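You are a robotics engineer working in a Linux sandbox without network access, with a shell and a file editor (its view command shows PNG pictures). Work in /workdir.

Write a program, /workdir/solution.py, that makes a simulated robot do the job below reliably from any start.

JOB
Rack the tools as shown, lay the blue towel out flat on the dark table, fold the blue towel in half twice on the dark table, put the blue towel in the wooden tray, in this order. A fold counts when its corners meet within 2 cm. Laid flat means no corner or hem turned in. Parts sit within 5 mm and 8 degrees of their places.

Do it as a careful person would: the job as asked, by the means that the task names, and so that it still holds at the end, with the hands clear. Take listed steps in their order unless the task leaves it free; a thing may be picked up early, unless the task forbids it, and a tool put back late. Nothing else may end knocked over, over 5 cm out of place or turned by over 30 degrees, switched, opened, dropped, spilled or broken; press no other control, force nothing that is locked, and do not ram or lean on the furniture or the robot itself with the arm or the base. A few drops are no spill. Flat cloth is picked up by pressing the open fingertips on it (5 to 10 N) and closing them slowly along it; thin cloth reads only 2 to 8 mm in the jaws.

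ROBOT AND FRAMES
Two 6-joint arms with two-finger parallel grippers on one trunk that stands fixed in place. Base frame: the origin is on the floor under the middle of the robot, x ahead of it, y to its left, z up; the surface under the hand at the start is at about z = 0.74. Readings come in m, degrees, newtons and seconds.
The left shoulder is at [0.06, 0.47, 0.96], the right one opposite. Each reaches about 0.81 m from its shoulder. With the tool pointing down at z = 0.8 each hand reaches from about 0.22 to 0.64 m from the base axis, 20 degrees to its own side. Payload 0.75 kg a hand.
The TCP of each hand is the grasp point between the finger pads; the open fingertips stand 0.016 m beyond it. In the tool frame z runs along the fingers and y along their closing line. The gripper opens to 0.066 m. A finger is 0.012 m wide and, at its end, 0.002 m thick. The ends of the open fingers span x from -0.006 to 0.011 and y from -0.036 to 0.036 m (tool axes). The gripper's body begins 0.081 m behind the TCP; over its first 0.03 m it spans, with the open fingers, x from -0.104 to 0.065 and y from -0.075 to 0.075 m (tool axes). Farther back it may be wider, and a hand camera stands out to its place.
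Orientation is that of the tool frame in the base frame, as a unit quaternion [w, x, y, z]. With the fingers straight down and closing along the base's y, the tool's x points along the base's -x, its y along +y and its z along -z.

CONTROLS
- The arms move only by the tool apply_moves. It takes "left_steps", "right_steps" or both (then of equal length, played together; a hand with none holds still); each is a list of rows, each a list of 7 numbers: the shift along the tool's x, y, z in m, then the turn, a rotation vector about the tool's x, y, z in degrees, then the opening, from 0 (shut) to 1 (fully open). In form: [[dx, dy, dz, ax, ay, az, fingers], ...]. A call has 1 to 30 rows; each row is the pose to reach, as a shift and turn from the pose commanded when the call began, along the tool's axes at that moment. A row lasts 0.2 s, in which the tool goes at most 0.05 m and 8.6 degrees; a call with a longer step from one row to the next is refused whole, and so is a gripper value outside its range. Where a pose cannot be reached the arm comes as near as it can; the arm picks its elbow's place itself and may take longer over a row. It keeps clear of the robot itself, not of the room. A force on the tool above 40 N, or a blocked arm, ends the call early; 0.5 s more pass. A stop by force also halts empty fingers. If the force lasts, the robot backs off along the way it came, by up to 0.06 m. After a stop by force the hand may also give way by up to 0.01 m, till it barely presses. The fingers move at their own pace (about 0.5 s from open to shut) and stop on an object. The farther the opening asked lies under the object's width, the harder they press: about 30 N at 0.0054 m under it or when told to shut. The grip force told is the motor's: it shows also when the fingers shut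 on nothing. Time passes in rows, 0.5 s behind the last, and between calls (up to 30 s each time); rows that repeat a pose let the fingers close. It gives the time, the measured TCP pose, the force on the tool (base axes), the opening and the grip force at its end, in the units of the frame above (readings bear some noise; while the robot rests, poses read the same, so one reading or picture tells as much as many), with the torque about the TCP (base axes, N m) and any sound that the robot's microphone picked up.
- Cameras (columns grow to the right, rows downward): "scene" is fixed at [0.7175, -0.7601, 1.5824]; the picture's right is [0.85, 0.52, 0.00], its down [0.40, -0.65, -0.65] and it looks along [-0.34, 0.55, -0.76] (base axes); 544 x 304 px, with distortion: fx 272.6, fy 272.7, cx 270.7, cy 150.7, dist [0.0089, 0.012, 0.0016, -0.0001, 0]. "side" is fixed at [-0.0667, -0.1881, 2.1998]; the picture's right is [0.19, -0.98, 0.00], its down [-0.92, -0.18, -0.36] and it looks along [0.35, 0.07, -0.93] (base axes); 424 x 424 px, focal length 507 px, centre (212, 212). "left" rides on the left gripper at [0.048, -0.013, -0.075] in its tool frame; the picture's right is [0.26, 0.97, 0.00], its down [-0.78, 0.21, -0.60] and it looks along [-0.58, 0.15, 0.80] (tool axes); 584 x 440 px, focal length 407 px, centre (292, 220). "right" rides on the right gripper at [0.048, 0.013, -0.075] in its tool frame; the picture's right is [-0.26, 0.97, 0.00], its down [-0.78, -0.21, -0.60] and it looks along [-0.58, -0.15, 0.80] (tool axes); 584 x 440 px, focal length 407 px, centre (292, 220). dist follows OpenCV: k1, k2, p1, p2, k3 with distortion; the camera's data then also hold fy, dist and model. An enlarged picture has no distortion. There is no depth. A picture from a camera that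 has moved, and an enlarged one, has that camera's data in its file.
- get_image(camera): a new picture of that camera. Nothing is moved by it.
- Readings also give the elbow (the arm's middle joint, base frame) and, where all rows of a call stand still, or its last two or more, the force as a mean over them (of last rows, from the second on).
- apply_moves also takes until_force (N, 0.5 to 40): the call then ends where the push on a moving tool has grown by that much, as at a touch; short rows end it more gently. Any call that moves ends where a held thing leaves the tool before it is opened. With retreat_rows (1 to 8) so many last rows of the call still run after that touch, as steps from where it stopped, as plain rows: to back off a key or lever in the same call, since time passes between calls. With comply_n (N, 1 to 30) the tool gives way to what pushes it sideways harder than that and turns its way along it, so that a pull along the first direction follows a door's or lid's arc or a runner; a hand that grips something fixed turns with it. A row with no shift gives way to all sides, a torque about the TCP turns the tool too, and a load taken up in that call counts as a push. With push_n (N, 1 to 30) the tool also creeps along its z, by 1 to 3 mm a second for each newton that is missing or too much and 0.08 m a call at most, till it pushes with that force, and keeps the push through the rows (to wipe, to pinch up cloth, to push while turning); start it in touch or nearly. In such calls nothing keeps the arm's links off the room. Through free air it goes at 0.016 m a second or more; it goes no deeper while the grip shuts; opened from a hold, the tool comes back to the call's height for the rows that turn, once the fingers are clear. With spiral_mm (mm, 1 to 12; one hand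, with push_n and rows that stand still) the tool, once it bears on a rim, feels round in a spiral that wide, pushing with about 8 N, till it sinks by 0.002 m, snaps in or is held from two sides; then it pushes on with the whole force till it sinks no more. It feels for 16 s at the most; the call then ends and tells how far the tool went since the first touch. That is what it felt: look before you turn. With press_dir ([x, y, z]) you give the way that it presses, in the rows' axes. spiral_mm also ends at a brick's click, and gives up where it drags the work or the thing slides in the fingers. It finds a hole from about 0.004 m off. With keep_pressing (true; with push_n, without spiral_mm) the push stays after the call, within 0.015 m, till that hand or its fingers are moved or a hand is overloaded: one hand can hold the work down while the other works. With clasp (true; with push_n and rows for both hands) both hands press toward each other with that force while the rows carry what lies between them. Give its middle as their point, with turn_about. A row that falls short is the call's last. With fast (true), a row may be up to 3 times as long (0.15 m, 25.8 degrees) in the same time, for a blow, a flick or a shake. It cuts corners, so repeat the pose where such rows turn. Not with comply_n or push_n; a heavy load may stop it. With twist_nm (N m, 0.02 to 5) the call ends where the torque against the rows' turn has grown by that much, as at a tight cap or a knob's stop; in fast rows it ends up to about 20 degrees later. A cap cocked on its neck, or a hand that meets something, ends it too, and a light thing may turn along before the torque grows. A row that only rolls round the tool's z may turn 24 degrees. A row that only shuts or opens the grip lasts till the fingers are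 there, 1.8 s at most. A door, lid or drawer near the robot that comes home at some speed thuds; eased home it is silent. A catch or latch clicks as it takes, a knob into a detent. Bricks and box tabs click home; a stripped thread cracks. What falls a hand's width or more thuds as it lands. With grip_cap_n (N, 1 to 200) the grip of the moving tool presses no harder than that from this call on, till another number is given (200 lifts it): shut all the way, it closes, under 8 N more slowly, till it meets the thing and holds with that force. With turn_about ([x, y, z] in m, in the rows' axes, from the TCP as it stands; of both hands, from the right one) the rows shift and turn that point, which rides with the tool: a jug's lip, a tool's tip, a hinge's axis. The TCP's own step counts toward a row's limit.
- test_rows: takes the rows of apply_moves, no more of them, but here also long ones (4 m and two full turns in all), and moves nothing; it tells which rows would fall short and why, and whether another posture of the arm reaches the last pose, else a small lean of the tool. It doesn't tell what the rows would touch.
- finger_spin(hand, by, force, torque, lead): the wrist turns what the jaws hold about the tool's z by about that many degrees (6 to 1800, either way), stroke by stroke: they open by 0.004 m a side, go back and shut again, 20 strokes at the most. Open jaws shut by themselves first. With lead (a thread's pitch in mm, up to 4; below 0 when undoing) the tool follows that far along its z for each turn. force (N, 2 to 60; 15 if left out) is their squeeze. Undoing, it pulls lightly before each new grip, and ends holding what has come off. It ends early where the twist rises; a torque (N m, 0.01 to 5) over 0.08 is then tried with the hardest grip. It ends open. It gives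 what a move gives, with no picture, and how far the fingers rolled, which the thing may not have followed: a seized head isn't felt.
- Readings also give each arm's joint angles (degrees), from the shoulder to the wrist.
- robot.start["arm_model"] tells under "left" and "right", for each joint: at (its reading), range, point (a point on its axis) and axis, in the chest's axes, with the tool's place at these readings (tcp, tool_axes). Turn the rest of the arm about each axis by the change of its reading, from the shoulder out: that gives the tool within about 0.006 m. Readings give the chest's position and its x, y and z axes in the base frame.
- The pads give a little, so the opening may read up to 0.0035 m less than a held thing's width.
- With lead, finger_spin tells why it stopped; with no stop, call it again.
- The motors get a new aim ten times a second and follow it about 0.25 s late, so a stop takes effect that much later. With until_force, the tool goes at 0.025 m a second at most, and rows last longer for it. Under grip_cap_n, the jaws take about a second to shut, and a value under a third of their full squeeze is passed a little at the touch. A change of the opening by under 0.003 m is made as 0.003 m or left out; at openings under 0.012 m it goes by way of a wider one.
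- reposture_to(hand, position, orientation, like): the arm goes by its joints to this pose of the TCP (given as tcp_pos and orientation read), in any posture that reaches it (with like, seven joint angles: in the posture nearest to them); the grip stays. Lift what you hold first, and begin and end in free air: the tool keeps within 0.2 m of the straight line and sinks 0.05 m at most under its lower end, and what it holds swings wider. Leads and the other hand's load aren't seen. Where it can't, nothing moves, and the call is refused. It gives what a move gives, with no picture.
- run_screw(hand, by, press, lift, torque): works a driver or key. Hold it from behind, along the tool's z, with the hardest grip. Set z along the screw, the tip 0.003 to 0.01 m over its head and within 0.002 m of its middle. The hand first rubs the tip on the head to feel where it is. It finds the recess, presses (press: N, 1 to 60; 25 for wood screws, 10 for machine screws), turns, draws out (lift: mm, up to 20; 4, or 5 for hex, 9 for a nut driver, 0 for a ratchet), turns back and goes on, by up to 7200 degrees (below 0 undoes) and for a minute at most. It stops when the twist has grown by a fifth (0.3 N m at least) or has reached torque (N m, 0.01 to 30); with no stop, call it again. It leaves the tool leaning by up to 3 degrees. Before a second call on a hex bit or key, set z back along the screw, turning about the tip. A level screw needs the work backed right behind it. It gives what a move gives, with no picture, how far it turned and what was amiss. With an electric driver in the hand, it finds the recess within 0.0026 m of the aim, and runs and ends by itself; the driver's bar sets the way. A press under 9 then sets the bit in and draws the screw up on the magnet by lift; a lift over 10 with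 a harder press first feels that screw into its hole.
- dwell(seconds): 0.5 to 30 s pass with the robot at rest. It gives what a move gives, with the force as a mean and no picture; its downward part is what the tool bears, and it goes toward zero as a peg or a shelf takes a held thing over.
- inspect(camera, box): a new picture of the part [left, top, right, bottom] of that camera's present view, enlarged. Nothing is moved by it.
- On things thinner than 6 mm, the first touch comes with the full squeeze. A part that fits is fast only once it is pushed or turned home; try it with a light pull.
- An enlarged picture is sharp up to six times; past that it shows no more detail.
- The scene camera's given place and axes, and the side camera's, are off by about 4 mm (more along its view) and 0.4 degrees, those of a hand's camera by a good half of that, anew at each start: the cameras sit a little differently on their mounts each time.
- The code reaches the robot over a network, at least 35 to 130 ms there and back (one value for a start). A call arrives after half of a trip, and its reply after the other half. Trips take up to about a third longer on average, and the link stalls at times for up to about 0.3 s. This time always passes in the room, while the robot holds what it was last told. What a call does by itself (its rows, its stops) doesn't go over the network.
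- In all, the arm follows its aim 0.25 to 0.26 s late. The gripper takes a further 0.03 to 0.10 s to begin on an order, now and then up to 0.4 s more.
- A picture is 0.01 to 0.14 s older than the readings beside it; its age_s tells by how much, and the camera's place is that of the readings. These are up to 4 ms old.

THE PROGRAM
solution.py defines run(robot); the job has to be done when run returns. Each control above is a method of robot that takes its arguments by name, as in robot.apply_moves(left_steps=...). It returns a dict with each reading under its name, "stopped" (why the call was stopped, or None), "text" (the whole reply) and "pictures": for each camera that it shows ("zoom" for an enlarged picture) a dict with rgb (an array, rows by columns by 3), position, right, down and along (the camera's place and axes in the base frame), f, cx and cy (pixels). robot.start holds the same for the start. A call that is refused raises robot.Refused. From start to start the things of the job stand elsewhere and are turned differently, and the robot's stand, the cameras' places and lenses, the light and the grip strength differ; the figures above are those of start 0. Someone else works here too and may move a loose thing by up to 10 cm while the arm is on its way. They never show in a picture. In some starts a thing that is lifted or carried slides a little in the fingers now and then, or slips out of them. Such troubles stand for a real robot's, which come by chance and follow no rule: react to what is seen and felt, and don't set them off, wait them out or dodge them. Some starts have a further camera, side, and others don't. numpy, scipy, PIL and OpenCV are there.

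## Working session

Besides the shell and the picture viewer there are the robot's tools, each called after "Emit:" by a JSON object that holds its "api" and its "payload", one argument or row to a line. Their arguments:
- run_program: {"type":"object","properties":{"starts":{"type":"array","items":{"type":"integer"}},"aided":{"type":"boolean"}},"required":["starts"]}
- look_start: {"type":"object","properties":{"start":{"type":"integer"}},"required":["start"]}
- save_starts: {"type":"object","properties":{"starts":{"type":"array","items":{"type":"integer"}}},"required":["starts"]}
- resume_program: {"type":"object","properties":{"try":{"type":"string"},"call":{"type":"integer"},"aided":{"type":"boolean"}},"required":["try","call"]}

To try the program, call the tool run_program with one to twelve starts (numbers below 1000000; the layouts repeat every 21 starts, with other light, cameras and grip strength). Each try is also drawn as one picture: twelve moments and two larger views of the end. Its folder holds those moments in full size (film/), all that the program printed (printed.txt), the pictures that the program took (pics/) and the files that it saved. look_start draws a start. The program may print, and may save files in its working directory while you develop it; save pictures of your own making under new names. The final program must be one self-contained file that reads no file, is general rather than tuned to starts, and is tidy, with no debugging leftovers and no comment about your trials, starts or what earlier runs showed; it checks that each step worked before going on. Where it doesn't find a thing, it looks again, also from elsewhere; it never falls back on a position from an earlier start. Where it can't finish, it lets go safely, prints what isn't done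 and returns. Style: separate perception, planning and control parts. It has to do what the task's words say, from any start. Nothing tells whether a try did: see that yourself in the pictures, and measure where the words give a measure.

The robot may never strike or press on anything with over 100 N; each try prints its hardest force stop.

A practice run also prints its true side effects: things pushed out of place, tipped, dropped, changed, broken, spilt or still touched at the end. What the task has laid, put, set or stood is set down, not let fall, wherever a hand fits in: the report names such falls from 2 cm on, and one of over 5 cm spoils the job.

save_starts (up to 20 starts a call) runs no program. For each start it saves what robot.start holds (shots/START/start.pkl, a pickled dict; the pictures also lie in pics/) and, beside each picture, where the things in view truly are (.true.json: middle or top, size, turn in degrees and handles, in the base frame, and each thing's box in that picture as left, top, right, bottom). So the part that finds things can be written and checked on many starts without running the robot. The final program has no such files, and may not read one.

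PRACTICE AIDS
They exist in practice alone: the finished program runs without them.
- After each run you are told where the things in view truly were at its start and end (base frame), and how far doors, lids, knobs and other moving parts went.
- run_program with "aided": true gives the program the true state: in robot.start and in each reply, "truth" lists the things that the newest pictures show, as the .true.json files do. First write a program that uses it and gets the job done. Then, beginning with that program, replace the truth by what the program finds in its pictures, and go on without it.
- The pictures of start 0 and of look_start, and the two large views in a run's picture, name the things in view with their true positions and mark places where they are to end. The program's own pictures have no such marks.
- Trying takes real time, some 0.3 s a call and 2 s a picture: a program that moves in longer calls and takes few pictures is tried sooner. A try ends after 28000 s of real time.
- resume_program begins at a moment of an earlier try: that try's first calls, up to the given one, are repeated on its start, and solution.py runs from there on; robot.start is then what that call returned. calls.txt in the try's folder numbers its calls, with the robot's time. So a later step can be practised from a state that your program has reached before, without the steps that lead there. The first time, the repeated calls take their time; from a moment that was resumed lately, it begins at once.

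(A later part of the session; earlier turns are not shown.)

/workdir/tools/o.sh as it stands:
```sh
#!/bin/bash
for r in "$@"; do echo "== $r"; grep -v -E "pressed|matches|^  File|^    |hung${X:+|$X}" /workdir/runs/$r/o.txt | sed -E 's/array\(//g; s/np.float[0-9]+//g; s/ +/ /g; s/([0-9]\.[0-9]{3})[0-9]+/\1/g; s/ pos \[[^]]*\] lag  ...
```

```bash
cd /workdir; cat src/p_survey.py src/q_rack.py src/i_rack_plan.py
```

```text
# ======================================================================================
# Control: first look round
# ======================================================================================

# Views for the calibration and the first search: spot on the table (y toward the hand's own
# side), yaw (toward that side), pitch, distance and lean.
SURVEY = (((0.46, 0.06), -55.0, 32.0, 0.42, 0.0),
          ((0.47, 0.16), -100.0, 18.0, 0.38, 10.0),
          ((0.42, 0.36), -120.0, 12.0, 0.38, -10.0),
          ((0.58, 0.26), -25.0, 28.0, 0.40, 12.0),
          ((0.38, 0.22), -20.0, 2.0, 0.34, -12.0),
          ((0.45, 0.44), 35.0, 15.0, 0.38, 0.0),
          ((0.55, 0.46), 0.0, 26.0, 0.40, -12.0),
          ((0.38, 0.50), -15.0, 10.0, 0.42, 0.0),
          ((0.38, 0.48), -85.0, 10.0, 0.42, 0.0))


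def survey(body):
    """Look over the table with both hands and calibrate the arms on those views."""
    views = []
    for (x, y), yaw, pitch, distance, lean in SURVEY:
        goals = {hand: model.inverse(model.looking_at((x, SIDE[hand] * y, TABLE_Z), SIDE[hand] * yaw, pitch, distance, SIDE[hand] * lean))
                 for hand, model in body.models.items()}
        body.glide(goals, hold=2, grips=dict.fromkeys(HANDS, MAX_OPENING))
        views += [body.look(hand) for hand in HANDS]
    matches = calibrate(body.models, views)
    body.room.wall_y = free_width(views)
    return views, matches


# Where on the table each thing is sought at first, as two corners, and the least fit by which it counts as seen.
TOOL_AREA = ((0.27, -0.15), (0.72, 0.66))
AREAS = dict(dict.fromkeys(SHAPES, TOOL_AREA), leaflet=((0.60, -0.20), (0.95, 0.60)), tray=((0.30, -0.65), (0.72, -0.05)))
LEAST_FIT = dict(dict.fromkeys(SHAPES, 0.5), stand=0.7, strainer=0.42, spoon=0.28)


class Things:
    """Where the rigid things are, as last seen; the room's solids follow."""

    def __init__(self, body):
        self.body, self.poses = body, {}

    def put(self, name, pose):
        self.poses[name] = pose
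        self.body.room.solids[name] = solids_of(SHAPES[name], pose)

    def forget(self, name):
        self.poses.pop(name, None)
        self.body.room.solids.pop(name, None)

    def view_of(self, target, distance, pitch=15.0, avoid=(), hands=HANDS, subject=None):
        """A view from the nearer hand that can take it, or None."""
        for hand in sorted(hands, key=lambda hand: length(target - self.body.models[hand].shoulder)):
            planner = self.body.planners[hand]
            goal = planner.viewpoint(target, distance, pitch, avoid=avoid, subject=subject)
            if goal is not None:
                self.body.travel({hand: goal}, hold=2, grips=None if len(planner.load) else {hand: MAX_OPENING})
                return self.body.look(hand)
        return None

    def seek(self, name, views, area):
        """Whether the views show the thing standing in that area; if so, its pose is noted."""
        taken = [solid for other, solids in self.body.room.solids.items() if other != name for solid in solids]
        found = find(SHAPES[name], views, *area, taken)
        note('seek', name, found and (round(found.fit, 2), found.pose.p))  #DEV
        if found is None or found.fit < LEAST_FIT[name]:
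            return False
        self.put(name, found.pose)
        return True

    def search(self, names, views):
        """Find these things in the views, and look for the missing ones from further places. Returns those not found."""
        missing = [name for name in names if not self.seek(name, views, AREAS[name])]
        for pitch, along, out in product((25.0, 8.0), (0.75, 0.5, 0.25), (0.15, 0.7)):
            if not missing:
                break
            low, high = np.array(AREAS[missing[0]])
            view = self.view_of(at_height(low + (out, along) * (high - low), TABLE_Z), 0.36, pitch)
            views = views + [view] * (view is not None)
            missing = [name for name in missing if not (view and any(self.seek(name, some, AREAS[name]) for some in ([view], views)))]
        return missing

    def relocate(self, name, near, height=0.0):
        """Whether a thing that is not where it was is found again: round this place at first, else anywhere."""
        self.forget(name)
        self.body.room.solids[name] = [Solid(near, TABLE_Z + max(SHAPES[name].height, height), radius=0.1 + SHAPES[name].reach)]
        views = []
        for pitch in (12.0, 28.0):
            view = self.view_of(at_height(near, TABLE_Z), 0.36, pitch, [view.pose.p for view in views])
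            views += [view] * (view is not None)
        return (bool(views) and self.seek(name, views, (near[:2] - 0.14, near[:2] + 0.14))) or not self.search([name], views)


# ======================================================================================
# Control: racking the tools
# ======================================================================================

# Shifts from a seat's estimated place at which a part is tried, one after the other.
SEAT_SEARCH = 0.0025 * direction(np.arange(6) * 144.0)


class Hold:
    """A part in a hand. Its pose in the tool frame follows the changes that the hand's pictures show."""

    def __init__(self, name, hand, held, origin, view):
        self.name, self.hand, self.held, self.origin = name, hand, held, origin
        self.shape, self.pivot = SHAPES[name], PARTS[name].pivot
        self.seen = align_held(self.shape, held, self.pivot, view, 0.0015)

    def update(self, view):
        before = self.seen.pose
        unmoved = fit_of(self.shape, within(view.tool, before), [view])
        starts = [(0.0, 0.001)] + [(drop, 0.003) for drop in (0.0, 0.007, 0.014, 0.021) if unmoved < 0.75 * self.seen.fit]
        found = max((align_held(self.shape, Pose(before.p - drop * view.tool.R[2], before.R), self.pivot, view, slide) for drop, slide in starts),
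                    key=lambda found: found.fit)
        self.log = '%.2f %.2f %.2f' % (self.seen.fit, unmoved, found.fit)  #DEV
        if found.fit > max(unmoved + 0.12, 0.7 * self.seen.fit):
            R = found.pose.R @ before.R.T
            self.held, self.seen = within(Pose(found.pose.p - R @ before.p, R), self.held), found


class Racking:
    """Brings the parts to their seats one by one."""

    def __init__(self, body, things):
        self.body, self.arms, self.planners = body, body.arms, body.planners
        self.things, self.poses = things, things.poses
        self.racked = []
        self.rests = {hand: arm.command for hand, arm in self.arms.items()}
        self.worker = self.watch_box = None

    def check_grip(self, hand, name):
        if not 0.55 * PARTS[name].width < self.arms[hand].width < PARTS[name].width + 0.006:
            raise Slip

    def hover(self, hand, tool, opening):
        self.body.travel({hand: self.body.models[hand].inverse(tool)}, hold=2, grips={hand: opening}, gap=0.02,
                         opening=max(opening, self.arms[hand].width))

    def rise(self, hand, height):
        """Go plumb up, as far as the joints allow of this height."""
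        arm = self.arms[hand]
        ease = arm.model.ease(arm.model.straight(arm.joints, raised(arm.pose, height)))
        self.body.steer(hand, raised(arm.pose, height * np.cumprod(ease[1:] > min(ease[0], 0.0) - 1.0).mean()))

    def sight(self, name, view, shift):
        """Note the standing thing's place afresh from this view."""
        found = align_standing(SHAPES[name], self.poses[name], [view], shift)
        note('sight', name, round(found.fit, 2), (found.pose.p - self.poses[name].p) * 1e3)  #DEV
        if found.fit < LEAST_FIT[name]:
            raise Slip
        self.things.put(name, found.pose)

    def look_past(self, hold, update=True):
        """A view from the hand, with its part marked as blocking it; first see how that lies in the fingers now."""
        self.check_grip(hold.hand, hold.name)
        view = self.body.look(hold.hand)
        if update and PARTS[hold.name].free_axis == 2:
            was = hold.held  #DEV
            hold.update(view)
            now = hold.held; note('held', hold.log, *(() if now is was else (((now.p + now.R @ hold.pivot - was.p - was.R @ hold.pivot) * 1e3).round(1), to_rotvec(now.R @ was.R.T).round(1), told(self.body, hold.name, within(view.tool, now)))))  #DEV
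        self.planners[hold.hand].load = load_of(hold.name, hold.held)
        view.hide(outline_of(hold.shape, within(view.tool, hold.held)), 3)
        return view

    def pick(self, name, move):
        """Take the part from where it stands, and lift it."""
        hand, part, arm = move.hand, PARTS[name], self.arms[move.hand]

        def grasp():
            return tool_for(name, self.poses[name], move.held, move.spin)

        self.hover(hand, raised(grasp(), HOVER + 0.01), opening_for(name, PICK_SPARE))
        self.sight(name, self.body.look(hand), 0.004)
        entry = TIP_LENGTH - (move.held.p + move.held.R @ part.pivot)[2] + SHAPES[name].height - part.pivot[2] + 0.002
        self.body.steer(hand, raised(grasp(), entry + 0.016))
        self.sight(name, self.body.look(hand), 0.002)
        self.body.home_in(hand, raised(grasp(), entry), (arm.width - part.width) / 4)
        if self.body.sink(hand, grasp(), 4.5)[0] > 0.004:
            self.rise(hand, HOVER)
            raise Slip
        self.body.set_grips({hand: part.width + 0.002}, grip_cap_n=NO_CAP)
        self.body.set_grips({hand: 0.0})
        self.check_grip(hand, name)
        held = relative(arm.pose, self.poses[name])
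        hold = Hold(name, hand, Pose(held.p - [0.0, (held.p + held.R @ part.pivot)[1], 0.0], held.R), self.poses[name], self.body.look(hand))
        note('gripped %.4f fit %.2f' % (arm.width, hold.seen.fit), ((hold.seen.pose.p + hold.seen.pose.R @ part.pivot - hold.held.p - hold.held.R @ part.pivot) * 1e3).round(1), told(self.body, name, within(arm.pose, hold.held)))  #DEV
        self.things.forget(name)
        if name == "spoon":
            self.body.room.solids.setdefault("spoon rest", [Solid(hold.origin.p, TABLE_Z + REST_TOP, (0.05, 0.016), bearing(hold.origin.R[:, 0]))])
        self.rise(hand, HOVER)
        self.look_past(hold)
        return hold

    def move_stand(self, pose):
        """Note a new place of the stand, with what is in it."""
        before = self.poses["stand"]
        for name in ["stand"] + self.racked:
            self.things.put(name, within(pose, relative(before, self.poses[name])))

    def follow_stand(self, view):
        """Note the stand's place afresh if the view shows it clearly. Returns False if it is plainly not there."""
        for name in self.racked:
            view.hide(outline_of(SHAPES[name], self.poses[name]), 3)
        shown = view.sees(outline_of(SHAPES["stand"], self.poses["stand"])).sum()
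        found = align_standing(SHAPES["stand"], self.poses["stand"], [view], 0.0012)
        note('stand %.2f %d' % (found.fit, shown), ((found.pose.p - self.poses['stand'].p) * 1e3).round(1), told(self.body, 'stand', found.pose))  #DEV
        if found.fit > 0.6 and shown > 15:
            self.move_stand(found.pose)
        return found.fit > 0.3 or shown < 60

    def find_stand(self):
        """Look for the stand round its last place."""
        group = {name: self.poses[name] for name in ["stand"] + self.racked}
        for name in self.racked:
            self.things.forget(name)
        found = self.things.relocate("stand", group["stand"].p, 0.16 * bool(self.racked)) and self.poses["stand"]
        self.poses.update(group)
        self.move_stand(found or group["stand"])

    def side_view(self, name):
        """An enlarged view of the part's seat from the idle hand; None if that cannot see it."""
        hand, rim = OTHER[self.worker], raised(seat_of(name, self.poses), PARTS[name].depth).p
        if self.watch_box is None:
            view = self.things.view_of(rim, 0.26, 55.0, hands=[hand], subject=below(name) + ("stand",))
            if view is None:
                return None
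            self.watch_box = view.box_round(rim + 0.01 * UP, 0.06)
        view = self.body.look(hand, self.watch_box)
        for other in set(self.racked) - set(below(name)):
            if length((self.poses[other].p - view.pose.p)[:2]) < length((rim - view.pose.p)[:2]):
                view.hide(outline_of(SHAPES[other], self.poses[other]), 3)
        return view

    def back_off(self, hold, on_rim):
        """Lift a part that does not go in. Returns whether it was seen how far off it stood, and its hold put right by that."""
        name, arm, part = hold.name, self.arms[hold.hand], PARTS[hold.name]
        tool, touching = arm.pose, on_rim and part.free_axis == 2 and self.side_view(name)
        seat = seat_of(name, self.poses)
        self.rise(hold.hand, seat.p[2] + part.depth + 0.033 - within(tool, hold.held).p[2])
        self.look_past(hold)
        if not touching:
            return False
        clear = self.side_view(name)
        clear.hide(outline_of(hold.shape, within(arm.pose, hold.held)), 6)
        support = align_end(SHAPES[part.support], self.poses[part.support], clear, top=True)
        skew = seat_of(name, {part.support: support.pose}).p - seat.p
        expected = within(tool, hold.held)
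        hide_edges_of(touching, clear)
        foot = align_end(hold.shape, Pose(at_height(expected.p + skew, seat.p[2] + part.depth), expected.R), touching, top=False)
        note('SIDE %.2f %.2f' % (support.fit, foot.fit), 'skew', (skew * 1e3).round(1), 'off', ((foot.pose.p - skew - seat.p) * 1e3).round(1), 'was', ((expected.p - seat.p) * 1e3).round(1))  #DEV
        if min(support.fit, foot.fit) < 0.28:
            return False
        hold.held = relative(tool, Pose(foot.pose.p - skew, expected.R))
        return True

    def insert(self, hold):
        """Bring the held part over its seat, and down into it. Returns whether it has gone home."""
        name, hand, part = hold.name, hold.hand, PARTS[hold.name]

        def home(shift=(0.0, 0.0)):
            seat = seat_of(name, self.poses)
            return tool_for(name, Pose(seat.p + at_height(shift, 0.0), seat.R), hold.held, spin)

        for _ in range(3):
            spin = placing_spin(self.planners[hand], name, seat_of(name, self.poses), hold.held)[0]
            self.hover(hand, raised(home(), part.depth + 0.033), 0.0)
            if self.follow_stand(self.look_past(hold)):
                break
            self.find_stand()
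        self.body.steer(hand, raised(home(), part.depth + 0.018))
        self.follow_stand(self.look_past(hold, update=False))
        seen, self.watch_box = True, None
        for count, shift in enumerate(SEAT_SEARCH):
            shift = shift * (0.3 if seen else 1.0) * (count > seen)
            if VAR.get('skew') and not count: shift = np.array(VAR['skew'])  #DEV
            self.body.home_in(hand, raised(home(shift), part.depth), 0.0008)
            self.check_grip(hand, name)
            self.body.look(hand); note('above', offset(self.body, name))  #DEV
            left, click = self.body.sink(hand, home(shift), 4.0 + 3.0 * count * part.clicks + 2.0 * (part.free_axis != 2), 0.01)
            if part.clicks and not click and left < 0.6 * part.depth:
                left, click = self.body.sink(hand, home(shift), min(18.0 + 5.0 * count, 28.0), 0.008)
            self.body.look(hand); note('in %.1f' % (left * 1e3), click, offset(self.body, name))  #DEV
            if click or (not part.clicks and left < 0.45 * min(part.depth, 0.011)):
                return True
            seen = self.back_off(hold, abs(left - part.depth) < 0.005)
        return False

    def put_back(self, hold, pose, spin):
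        """Stand the held part where it was taken from."""
        tool = tool_for(hold.name, pose, hold.held, spin)
        self.hover(hold.hand, raised(tool, HOVER), 0.0)
        self.body.steer(hold.hand, raised(tool, 0.008))
        self.body.sink(hold.hand, tool, 3.0, 0.02)
        self.body.set_grips({hold.hand: PARTS[hold.name].width + 0.003}, 4)
        self.let_go(hold.hand, hold.name)

    def stand_back(self, hand):
        if np.abs(self.arms[hand].command - self.rests[hand]).max() > 2.0:
            self.body.travel({hand: self.rests[hand]})

    def let_go(self, hand, name):
        self.planners[hand].load = np.zeros((0, 4))
        self.body.set_grips({hand: opening_for(name, 0.005)})
        self.rise(hand, HOVER + 0.01)

    def is_seated(self, name, hand):
        """Whether the part shows at its seat, from where the hand is or else from a better place."""
        self.things.put(name, seat_of(name, self.poses))
        self.racked.append(name)
        for pitch in (None, 10.0, 25.0)[PARTS[name].free_axis != 2:]:
            view = self.body.look(hand) if pitch is None else self.things.view_of(self.poses[name].p, 0.24, pitch)
            if view is None:
                continue
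            shown = Slice(SHAPES[name], TABLE_Z + STAND_TOP - self.poses[name].p[2], 1.0)
            found = align_standing(shown, self.poses[name], [view], 0.002)
            if pitch is not None:
                self.follow_stand(view)
            off = found.pose.p - seat_of(name, self.poses).p
            note('check %.2f' % found.fit, (off @ self.poses['stand'].R * 1e3).round(1), told(self.body, name, found.pose), 'SEAT', seated(self.body, name))  #DEV
            if found.fit > 0.8 * LEAST_FIT[name] and length(off) < 0.006:
                self.things.put(name, found.pose)
                return True
        self.racked.remove(name)
        return False

    def try_move(self, name, move):
        """Whether the part is in its seat after this move."""
        note('== RACK', name, move.hand, move.spin, round(move.cost, 1), 'tilt %.0f' % np.degrees(np.arccos(-move.held.R[2, 2])))  #DEV
        self.worker = move.hand
        self.stand_back(OTHER[move.hand])
        try:
            hold = self.pick(name, move)
            if self.insert(hold):
                self.let_go(move.hand, name)
                return self.is_seated(name, move.hand)
            self.stand_back(OTHER[move.hand])
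            self.put_back(hold, hold.origin, move.spin)
        except Slip:
            note('SLIP', traceback.format_exc().split('\n')[-5].strip(), self.arms[move.hand].width, self.body.robot.truth.get(NAMES[name]))  #DEV
            self.planners[move.hand].load = np.zeros((0, 4))
        return False

    def rack(self, name):
        """Bring the part to its seat."""
        for _ in range(5):
            if name not in self.poses and self.things.search([name], []):
                raise Trouble("the %s is not found" % name)
            move = plan_move(self.planners, name, self.poses[name], seat_of(name, self.poses))
            if move and self.try_move(name, move):
                return
            self.things.relocate(name, self.poses[name].p if name in self.poses else self.arms[move.hand].pose.p)
        raise Trouble("the %s cannot be brought to its place" % name)

# ======================================================================================
# Planning: taking and placing the tools
# ======================================================================================

# How a part is held: its pivot (own frame) lies on the tool's z, so far beyond the TCP, the first choice being the safer.
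# It may turn about the free axis.
# It ends on its support, with its origin so high over that one's, after going down by the depth from where it first fits in.
Part = namedtuple("Part", "pivot beyond width free_axis support height depth clicks")
PARTS = {  # in the leaflet's order
    "shaker": Part((0.0, 0.0, 0.093), (-0.004, 0.004), 0.060, 2, "stand", HOLE_FLOOR, STAND_TOP - HOLE_FLOOR, False),
    "strainer": Part((0.0, 0.0, 0.0425), (0.009,), 0.031, 2, "shaker", 0.090, 0.008, True),
    "cap": Part((0.0, 0.0, 0.0135), (0.009,), 0.035, 2, "strainer", 0.0345, 0.0135, True),
    "jigger": Part((0.0, 0.0, 0.069), (0.0, 0.011), 0.043, 2, "stand", HOLE_FLOOR, STAND_TOP - HOLE_FLOOR, False),
    "muddler": Part((0.0, 0.0, 0.137), (0.0,), 0.025, 2, "stand", HOLE_FLOOR, STAND_TOP - HOLE_FLOOR, False),
    "spoon": Part((0.004, 0.0, SHAFT_Z), (0.011,), SHAFT_WIDTH, 0, "stand", FORK_SADDLE - REST_TOP, FORK_TOP - FORK_SADDLE, False),
}
STACK = ("stand", "shaker", "strainer", "cap")
HOVER = 0.045
PICK_SPARE = 0.009  # between each open finger and the part
IMPOSSIBLE = 1000.0  # a cost

Move = namedtuple("Move", "hand held spin cost")


def seat_of(name, poses):
    """Where the part is to end, given where its support is."""
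    part = PARTS[name]
    support = poses[part.support]
    place = HOLES[name][:2] if name in HOLES else (0.0, FORK_Y if name == "spoon" else 0.0)
    return within(support, Pose(at_height(place, part.height), np.eye(3)))


def opening_for(name, spare):
    return min(PARTS[name].width + 2 * spare, MAX_OPENING)


def tool_for(name, pose, held, spin):
    """The tool pose at which the part, held so, has this pose but for the spin about its free axis."""
    part = PARTS[name]
    R = pose.R @ turn(part.free_axis, spin) @ held.R.T
    return Pose(pose.p + pose.R @ part.pivot - R @ (held.p + held.R @ part.pivot), R)


def load_of(name, held):
    """Balls in the tool frame that cover the held part."""
    shape = SHAPES[name]
    if PARTS[name].free_axis == 2:
        balls = np.array([(0.0, 0.0, z, shape.radius_at(z) + 0.003) for z in np.linspace(0.008, shape.height - 0.008, 6)])
    else:
        balls = np.array([(x, 0.0, SHAFT_Z, 0.012) for x in np.linspace(-0.085, 0.085, 9)])
    return np.column_stack([held.p + balls[:, :3] @ held.R.T, balls[:, 3]])


def ways_to_hold(name):
    """Poses that the part may have in the tool frame, each with a cost."""
    part = PARTS[name]
    for (rank, beyond), tilt, flip in product(enumerate(part.beyond), np.arange(-24.0, 55.0, 6.0), (0.0,) if part.free_axis == 2 else (0.0, 180.0)):
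        R = attitude(flip, tilt).T
        yield Pose(beyond * UP - R @ part.pivot, R), abs(tilt) / 20 + 2.0 * rank


def best_spin(planner, name, pose, held, spare):
    """The spin at which the hand has most room and ease at the pose and over it, and its cost."""
    spins = np.arange(-180.0, 180.0, 7.5) if PARTS[name].free_axis == 2 else np.arange(-15.0, 16.0, 3.0)
    tools = tool_for(name, pose, held, spins)
    heights = np.linspace(0.0, HOVER + 0.005, 3)[:, None, None]
    q, ease = planner.usable(Pose(tools.p + heights * UP, np.broadcast_to(tools.R, (3,) + tools.R.shape)))
    gap = planner.clearance(q, opening_for(name, spare), below(name), touch_table=True, other=False, loaded=False).min(0)
    ease, bend = ease.min(0), planner.model.bend(q).min(0)
    cost = (np.maximum(0.018 - gap, 0.0) / 0.008) ** 2 + (np.maximum(50.0 - bend, 0.0) / 15) ** 2
    cost += 0.15 * np.maximum(12.0 - ease, 0.0) + np.abs(q[0, :, 5]) / 200 + (spins / 10) ** 2 * (PARTS[name].free_axis != 2)
    lack = np.maximum(1000.0 * (0.002 - gap), -ease)
    cost += np.where(lack > 0.0, IMPOSSIBLE * (1.0 + lack), 0.0)
    return spins[np.argmin(cost)], cost.min()


def below(name):
    """The part and what it is stacked on: the hand comes close to these by design."""
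    return STACK[1:STACK.index(name) + 1] if name in STACK else (name,)


def placing_spin(planner, name, seat, held):
    return best_spin(planner, name, seat, held, 0.005)


def plan_move(planners, name, start, seat):
    """The best way for one hand to bring the part from its start to the seat; None if there is none."""
    moves = []
    for (hand, planner), (held, cost) in product(planners.items(), ways_to_hold(name)):
        placing = placing_spin(planner, name, seat, held)[1]
        if placing < IMPOSSIBLE:
            spin, picking = best_spin(planner, name, start, held, PICK_SPARE)
            moves.append(Move(hand, held, spin, cost + placing + picking))
    return min((move for move in moves if move.cost < IMPOSSIBLE), key=lambda move: move.cost, default=None)
```

```bash
cd /workdir; tools/o.sh 047_start5 048_start5 049_start5 | cut -c1-200; for s in 25 26 35 39 47 56 68 77 89 98 14 5; do d=runs/045_start$s; [ -d $d ] && echo $s $(grep -c MAP $d/o.txt) $(tail -1 $d/o.txt | cut -c1-80); done
```

```text
== 047_start5
[11 206s] MAP area 1.068 misfit .011 [.379 .280] [.3 .2 .5 1.0] [264 148] [535 155] [543 -215] [274 -214] open 1.0
[13 210s] stripe L -.003 .004
[14 210s] stripe R -.002 .004
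~ L 2.6/14 R 2.6/15 [28 228s] dipped [214 137 678] [216 131 681] [219 -238 678] [219 -230 681] open .1
[32 233s] down [289 137 747] [293 135 744] [292 -238] [293 -230 743] open .48 [[411. 116.] [412. -215.]]
[45 255s] MAP area .550 misfit .009 [.388 .144] [.5 .2 .3 1.1] [290 137 747] [293 135 744] [292 -238] [293 -230 743] open .5
[45 255s] FOLD1 D01 5 D23 8 D03 367 D12 373 max 375
[49 263s] edge R [.428 -.049] [.287 -.050] [-.003 0. ] [30 0]
[55 268s] ! {'R hand out of reach approached as far as the arm can': "row 1 row 1: the arm would meet the robot's body; short by .0 m and .0 degrees"}
[56 270s] ! {'R hand out of reach approached as far as the arm can': "row 1 row 1: the arm would meet the robot's body; short by .0 m and .0 degrees"}
~ R 4.6/15 [59 274s] gathered [303 131 748] [306 130 745] [312 -228] [312 -220 743] open .48 D01 4 D23 8 D03 351 D12 358 max 359
[61 275s] tent [307 129 748] [310 128 745] [313 -231] [313 -223 743] open .49 D01 4 D23 8 D03 352 D12 359 max 360
~ L 4.6/12 [67 283s] gathered [272 93 743] [288 107] [303 -222] [303 -214 743] open .45 D01 21 D23 8 D03 309 D12 329 max 329
[73 294s] dipped [221 42 704] [224 17 680] [208 21 676] [208 16 685] open .07
[77 300s] down [314 50] [283 19] [280 23] [288 19 745] open .26 [[449. 4.] [452. -103.]]
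[86 317s] MAP area .293 misfit .026 [.198 .162] [.5 3.0 .3 .4 2.7] [314 50] [283 20] [281 23] [288 19 745] open .28
[86 317s] FOLD2 D01 43 D23 9 D03 41 D12 4 max 43
== 048_start5
[10 258s] MAP area .551 misfit .009 [.390 .144] [.5 .2 .2 1.2] [290 137 747] [293 135 744] [292 -238] [293 -230 743] open .5
[13 264s] edge R [.428 -.049] [.287 -.050] [-.016 .000] [33 3]
~ R 4.1/19 [21 274s] gathered [303 131 748] [306 130 745] [315 -228] [315 -219 743] open .48 D01 4 D23 9 D03 350 D12 358 max 359
[24 277s] tent [308 121 748] [311 121 745] [313 -224] [314 -215 743] open .47 D01 4 D23 9 D03 336 D12 345 max 345
[25 278s] miss [1.3 0. .4] [-.2 -0. .1] F [-1. 7. 3.] 
[28 282s] gathered .005 16.7 [.382 -.051] [-.114 -.002] [303 113 747] [305 113 745] [313 -223] [314 -215 743] open .47 D01 3 D23 8 D03 328 D12 336 max 336
[34 292s] dipped [224 23 679] [224 10 673] [209 11 668] [209 10 678] open .06
[38 298s] down [302 28] [292 14] [288 16 744] [297 15 747] open .25 [[460. 4.] [462. -110.]]
[46 314s] MAP area .280 misfit .010 [.190 .147] [.5 .3 .3 1.4] [302 28] [291 13] [288 16 744] [296 15 747] open .26
[46 314s] FOLD2 D01 19 D23 9 D03 16 D12 5 max 19
== 049_start5
[7 325s] MAP area .293 misfit .013 [.198 .151] [.4 .7 .3 1.6 1.8] [302 28] [291 13] [288 16 744] [296 15 747] open .26
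[10 331s] edge [.488 -.039] [-.009 -.000]
~ R 9.0/12 [17 339s] gathered [306 27] [295 12] [292 15 744] [300 13 747] open .25 D01 19 D23 9 D03 16 D12 5 max 19
[22 346s] tray '[392 -214 765] [380 -219 766] [381 -203 760] [382 -198 775] open .08' 'D01 13 D23 16 D03 21 D12 17 max 23'
[25 348s] tray '[403 -223] [383 -222] [389 -210] [377 -204] open .1' 'D01 20 D23 13 D03 32 D12 13 max 32'
[28 350s] tray '[403 -224] [384 -221] [388 -209] [390 -216 744] open .14' 'D01 19 D23 8 D03 16 D12 13 max 21'
[31 352s] tray '[409 -232] [391 -226 743] [393 -216] [395 -219 757] open .22' 'D01 19 D23 15 D03 25 D12 10 max 25'
[34 354s] tray '[417 -262 758] [401 -263 769] [403 -260 777] [399 -267 769] open .22' 'D01 19 D23 11 D03 22 D12 9 max 24'
[34 354s] no hold {'R': [.389 -.441 .767 ]} {'R': 4.210} {'R': 0}
[34 354s] Traceback most recent call last:
<run_path>.Trouble: the arms cannot hold the towel there

25 3 [196 433s] time cap
26 5 [215 430s] time cap
35 10 [300 508s] TRAY D01 37 D23 49 D03 51 D12 61 max 94
39 5 [223 432s] time cap
47 3
56 7 [227 432s] time cap
68 8 [252 442s] TRAY D01 9 D23 36 D03 28 D12 14 max 36
77 3
89 4
98 3
14 10 [300 528s] TRAY D01 29 D23 24 D03 20 D12 47 max 48
5 6
```

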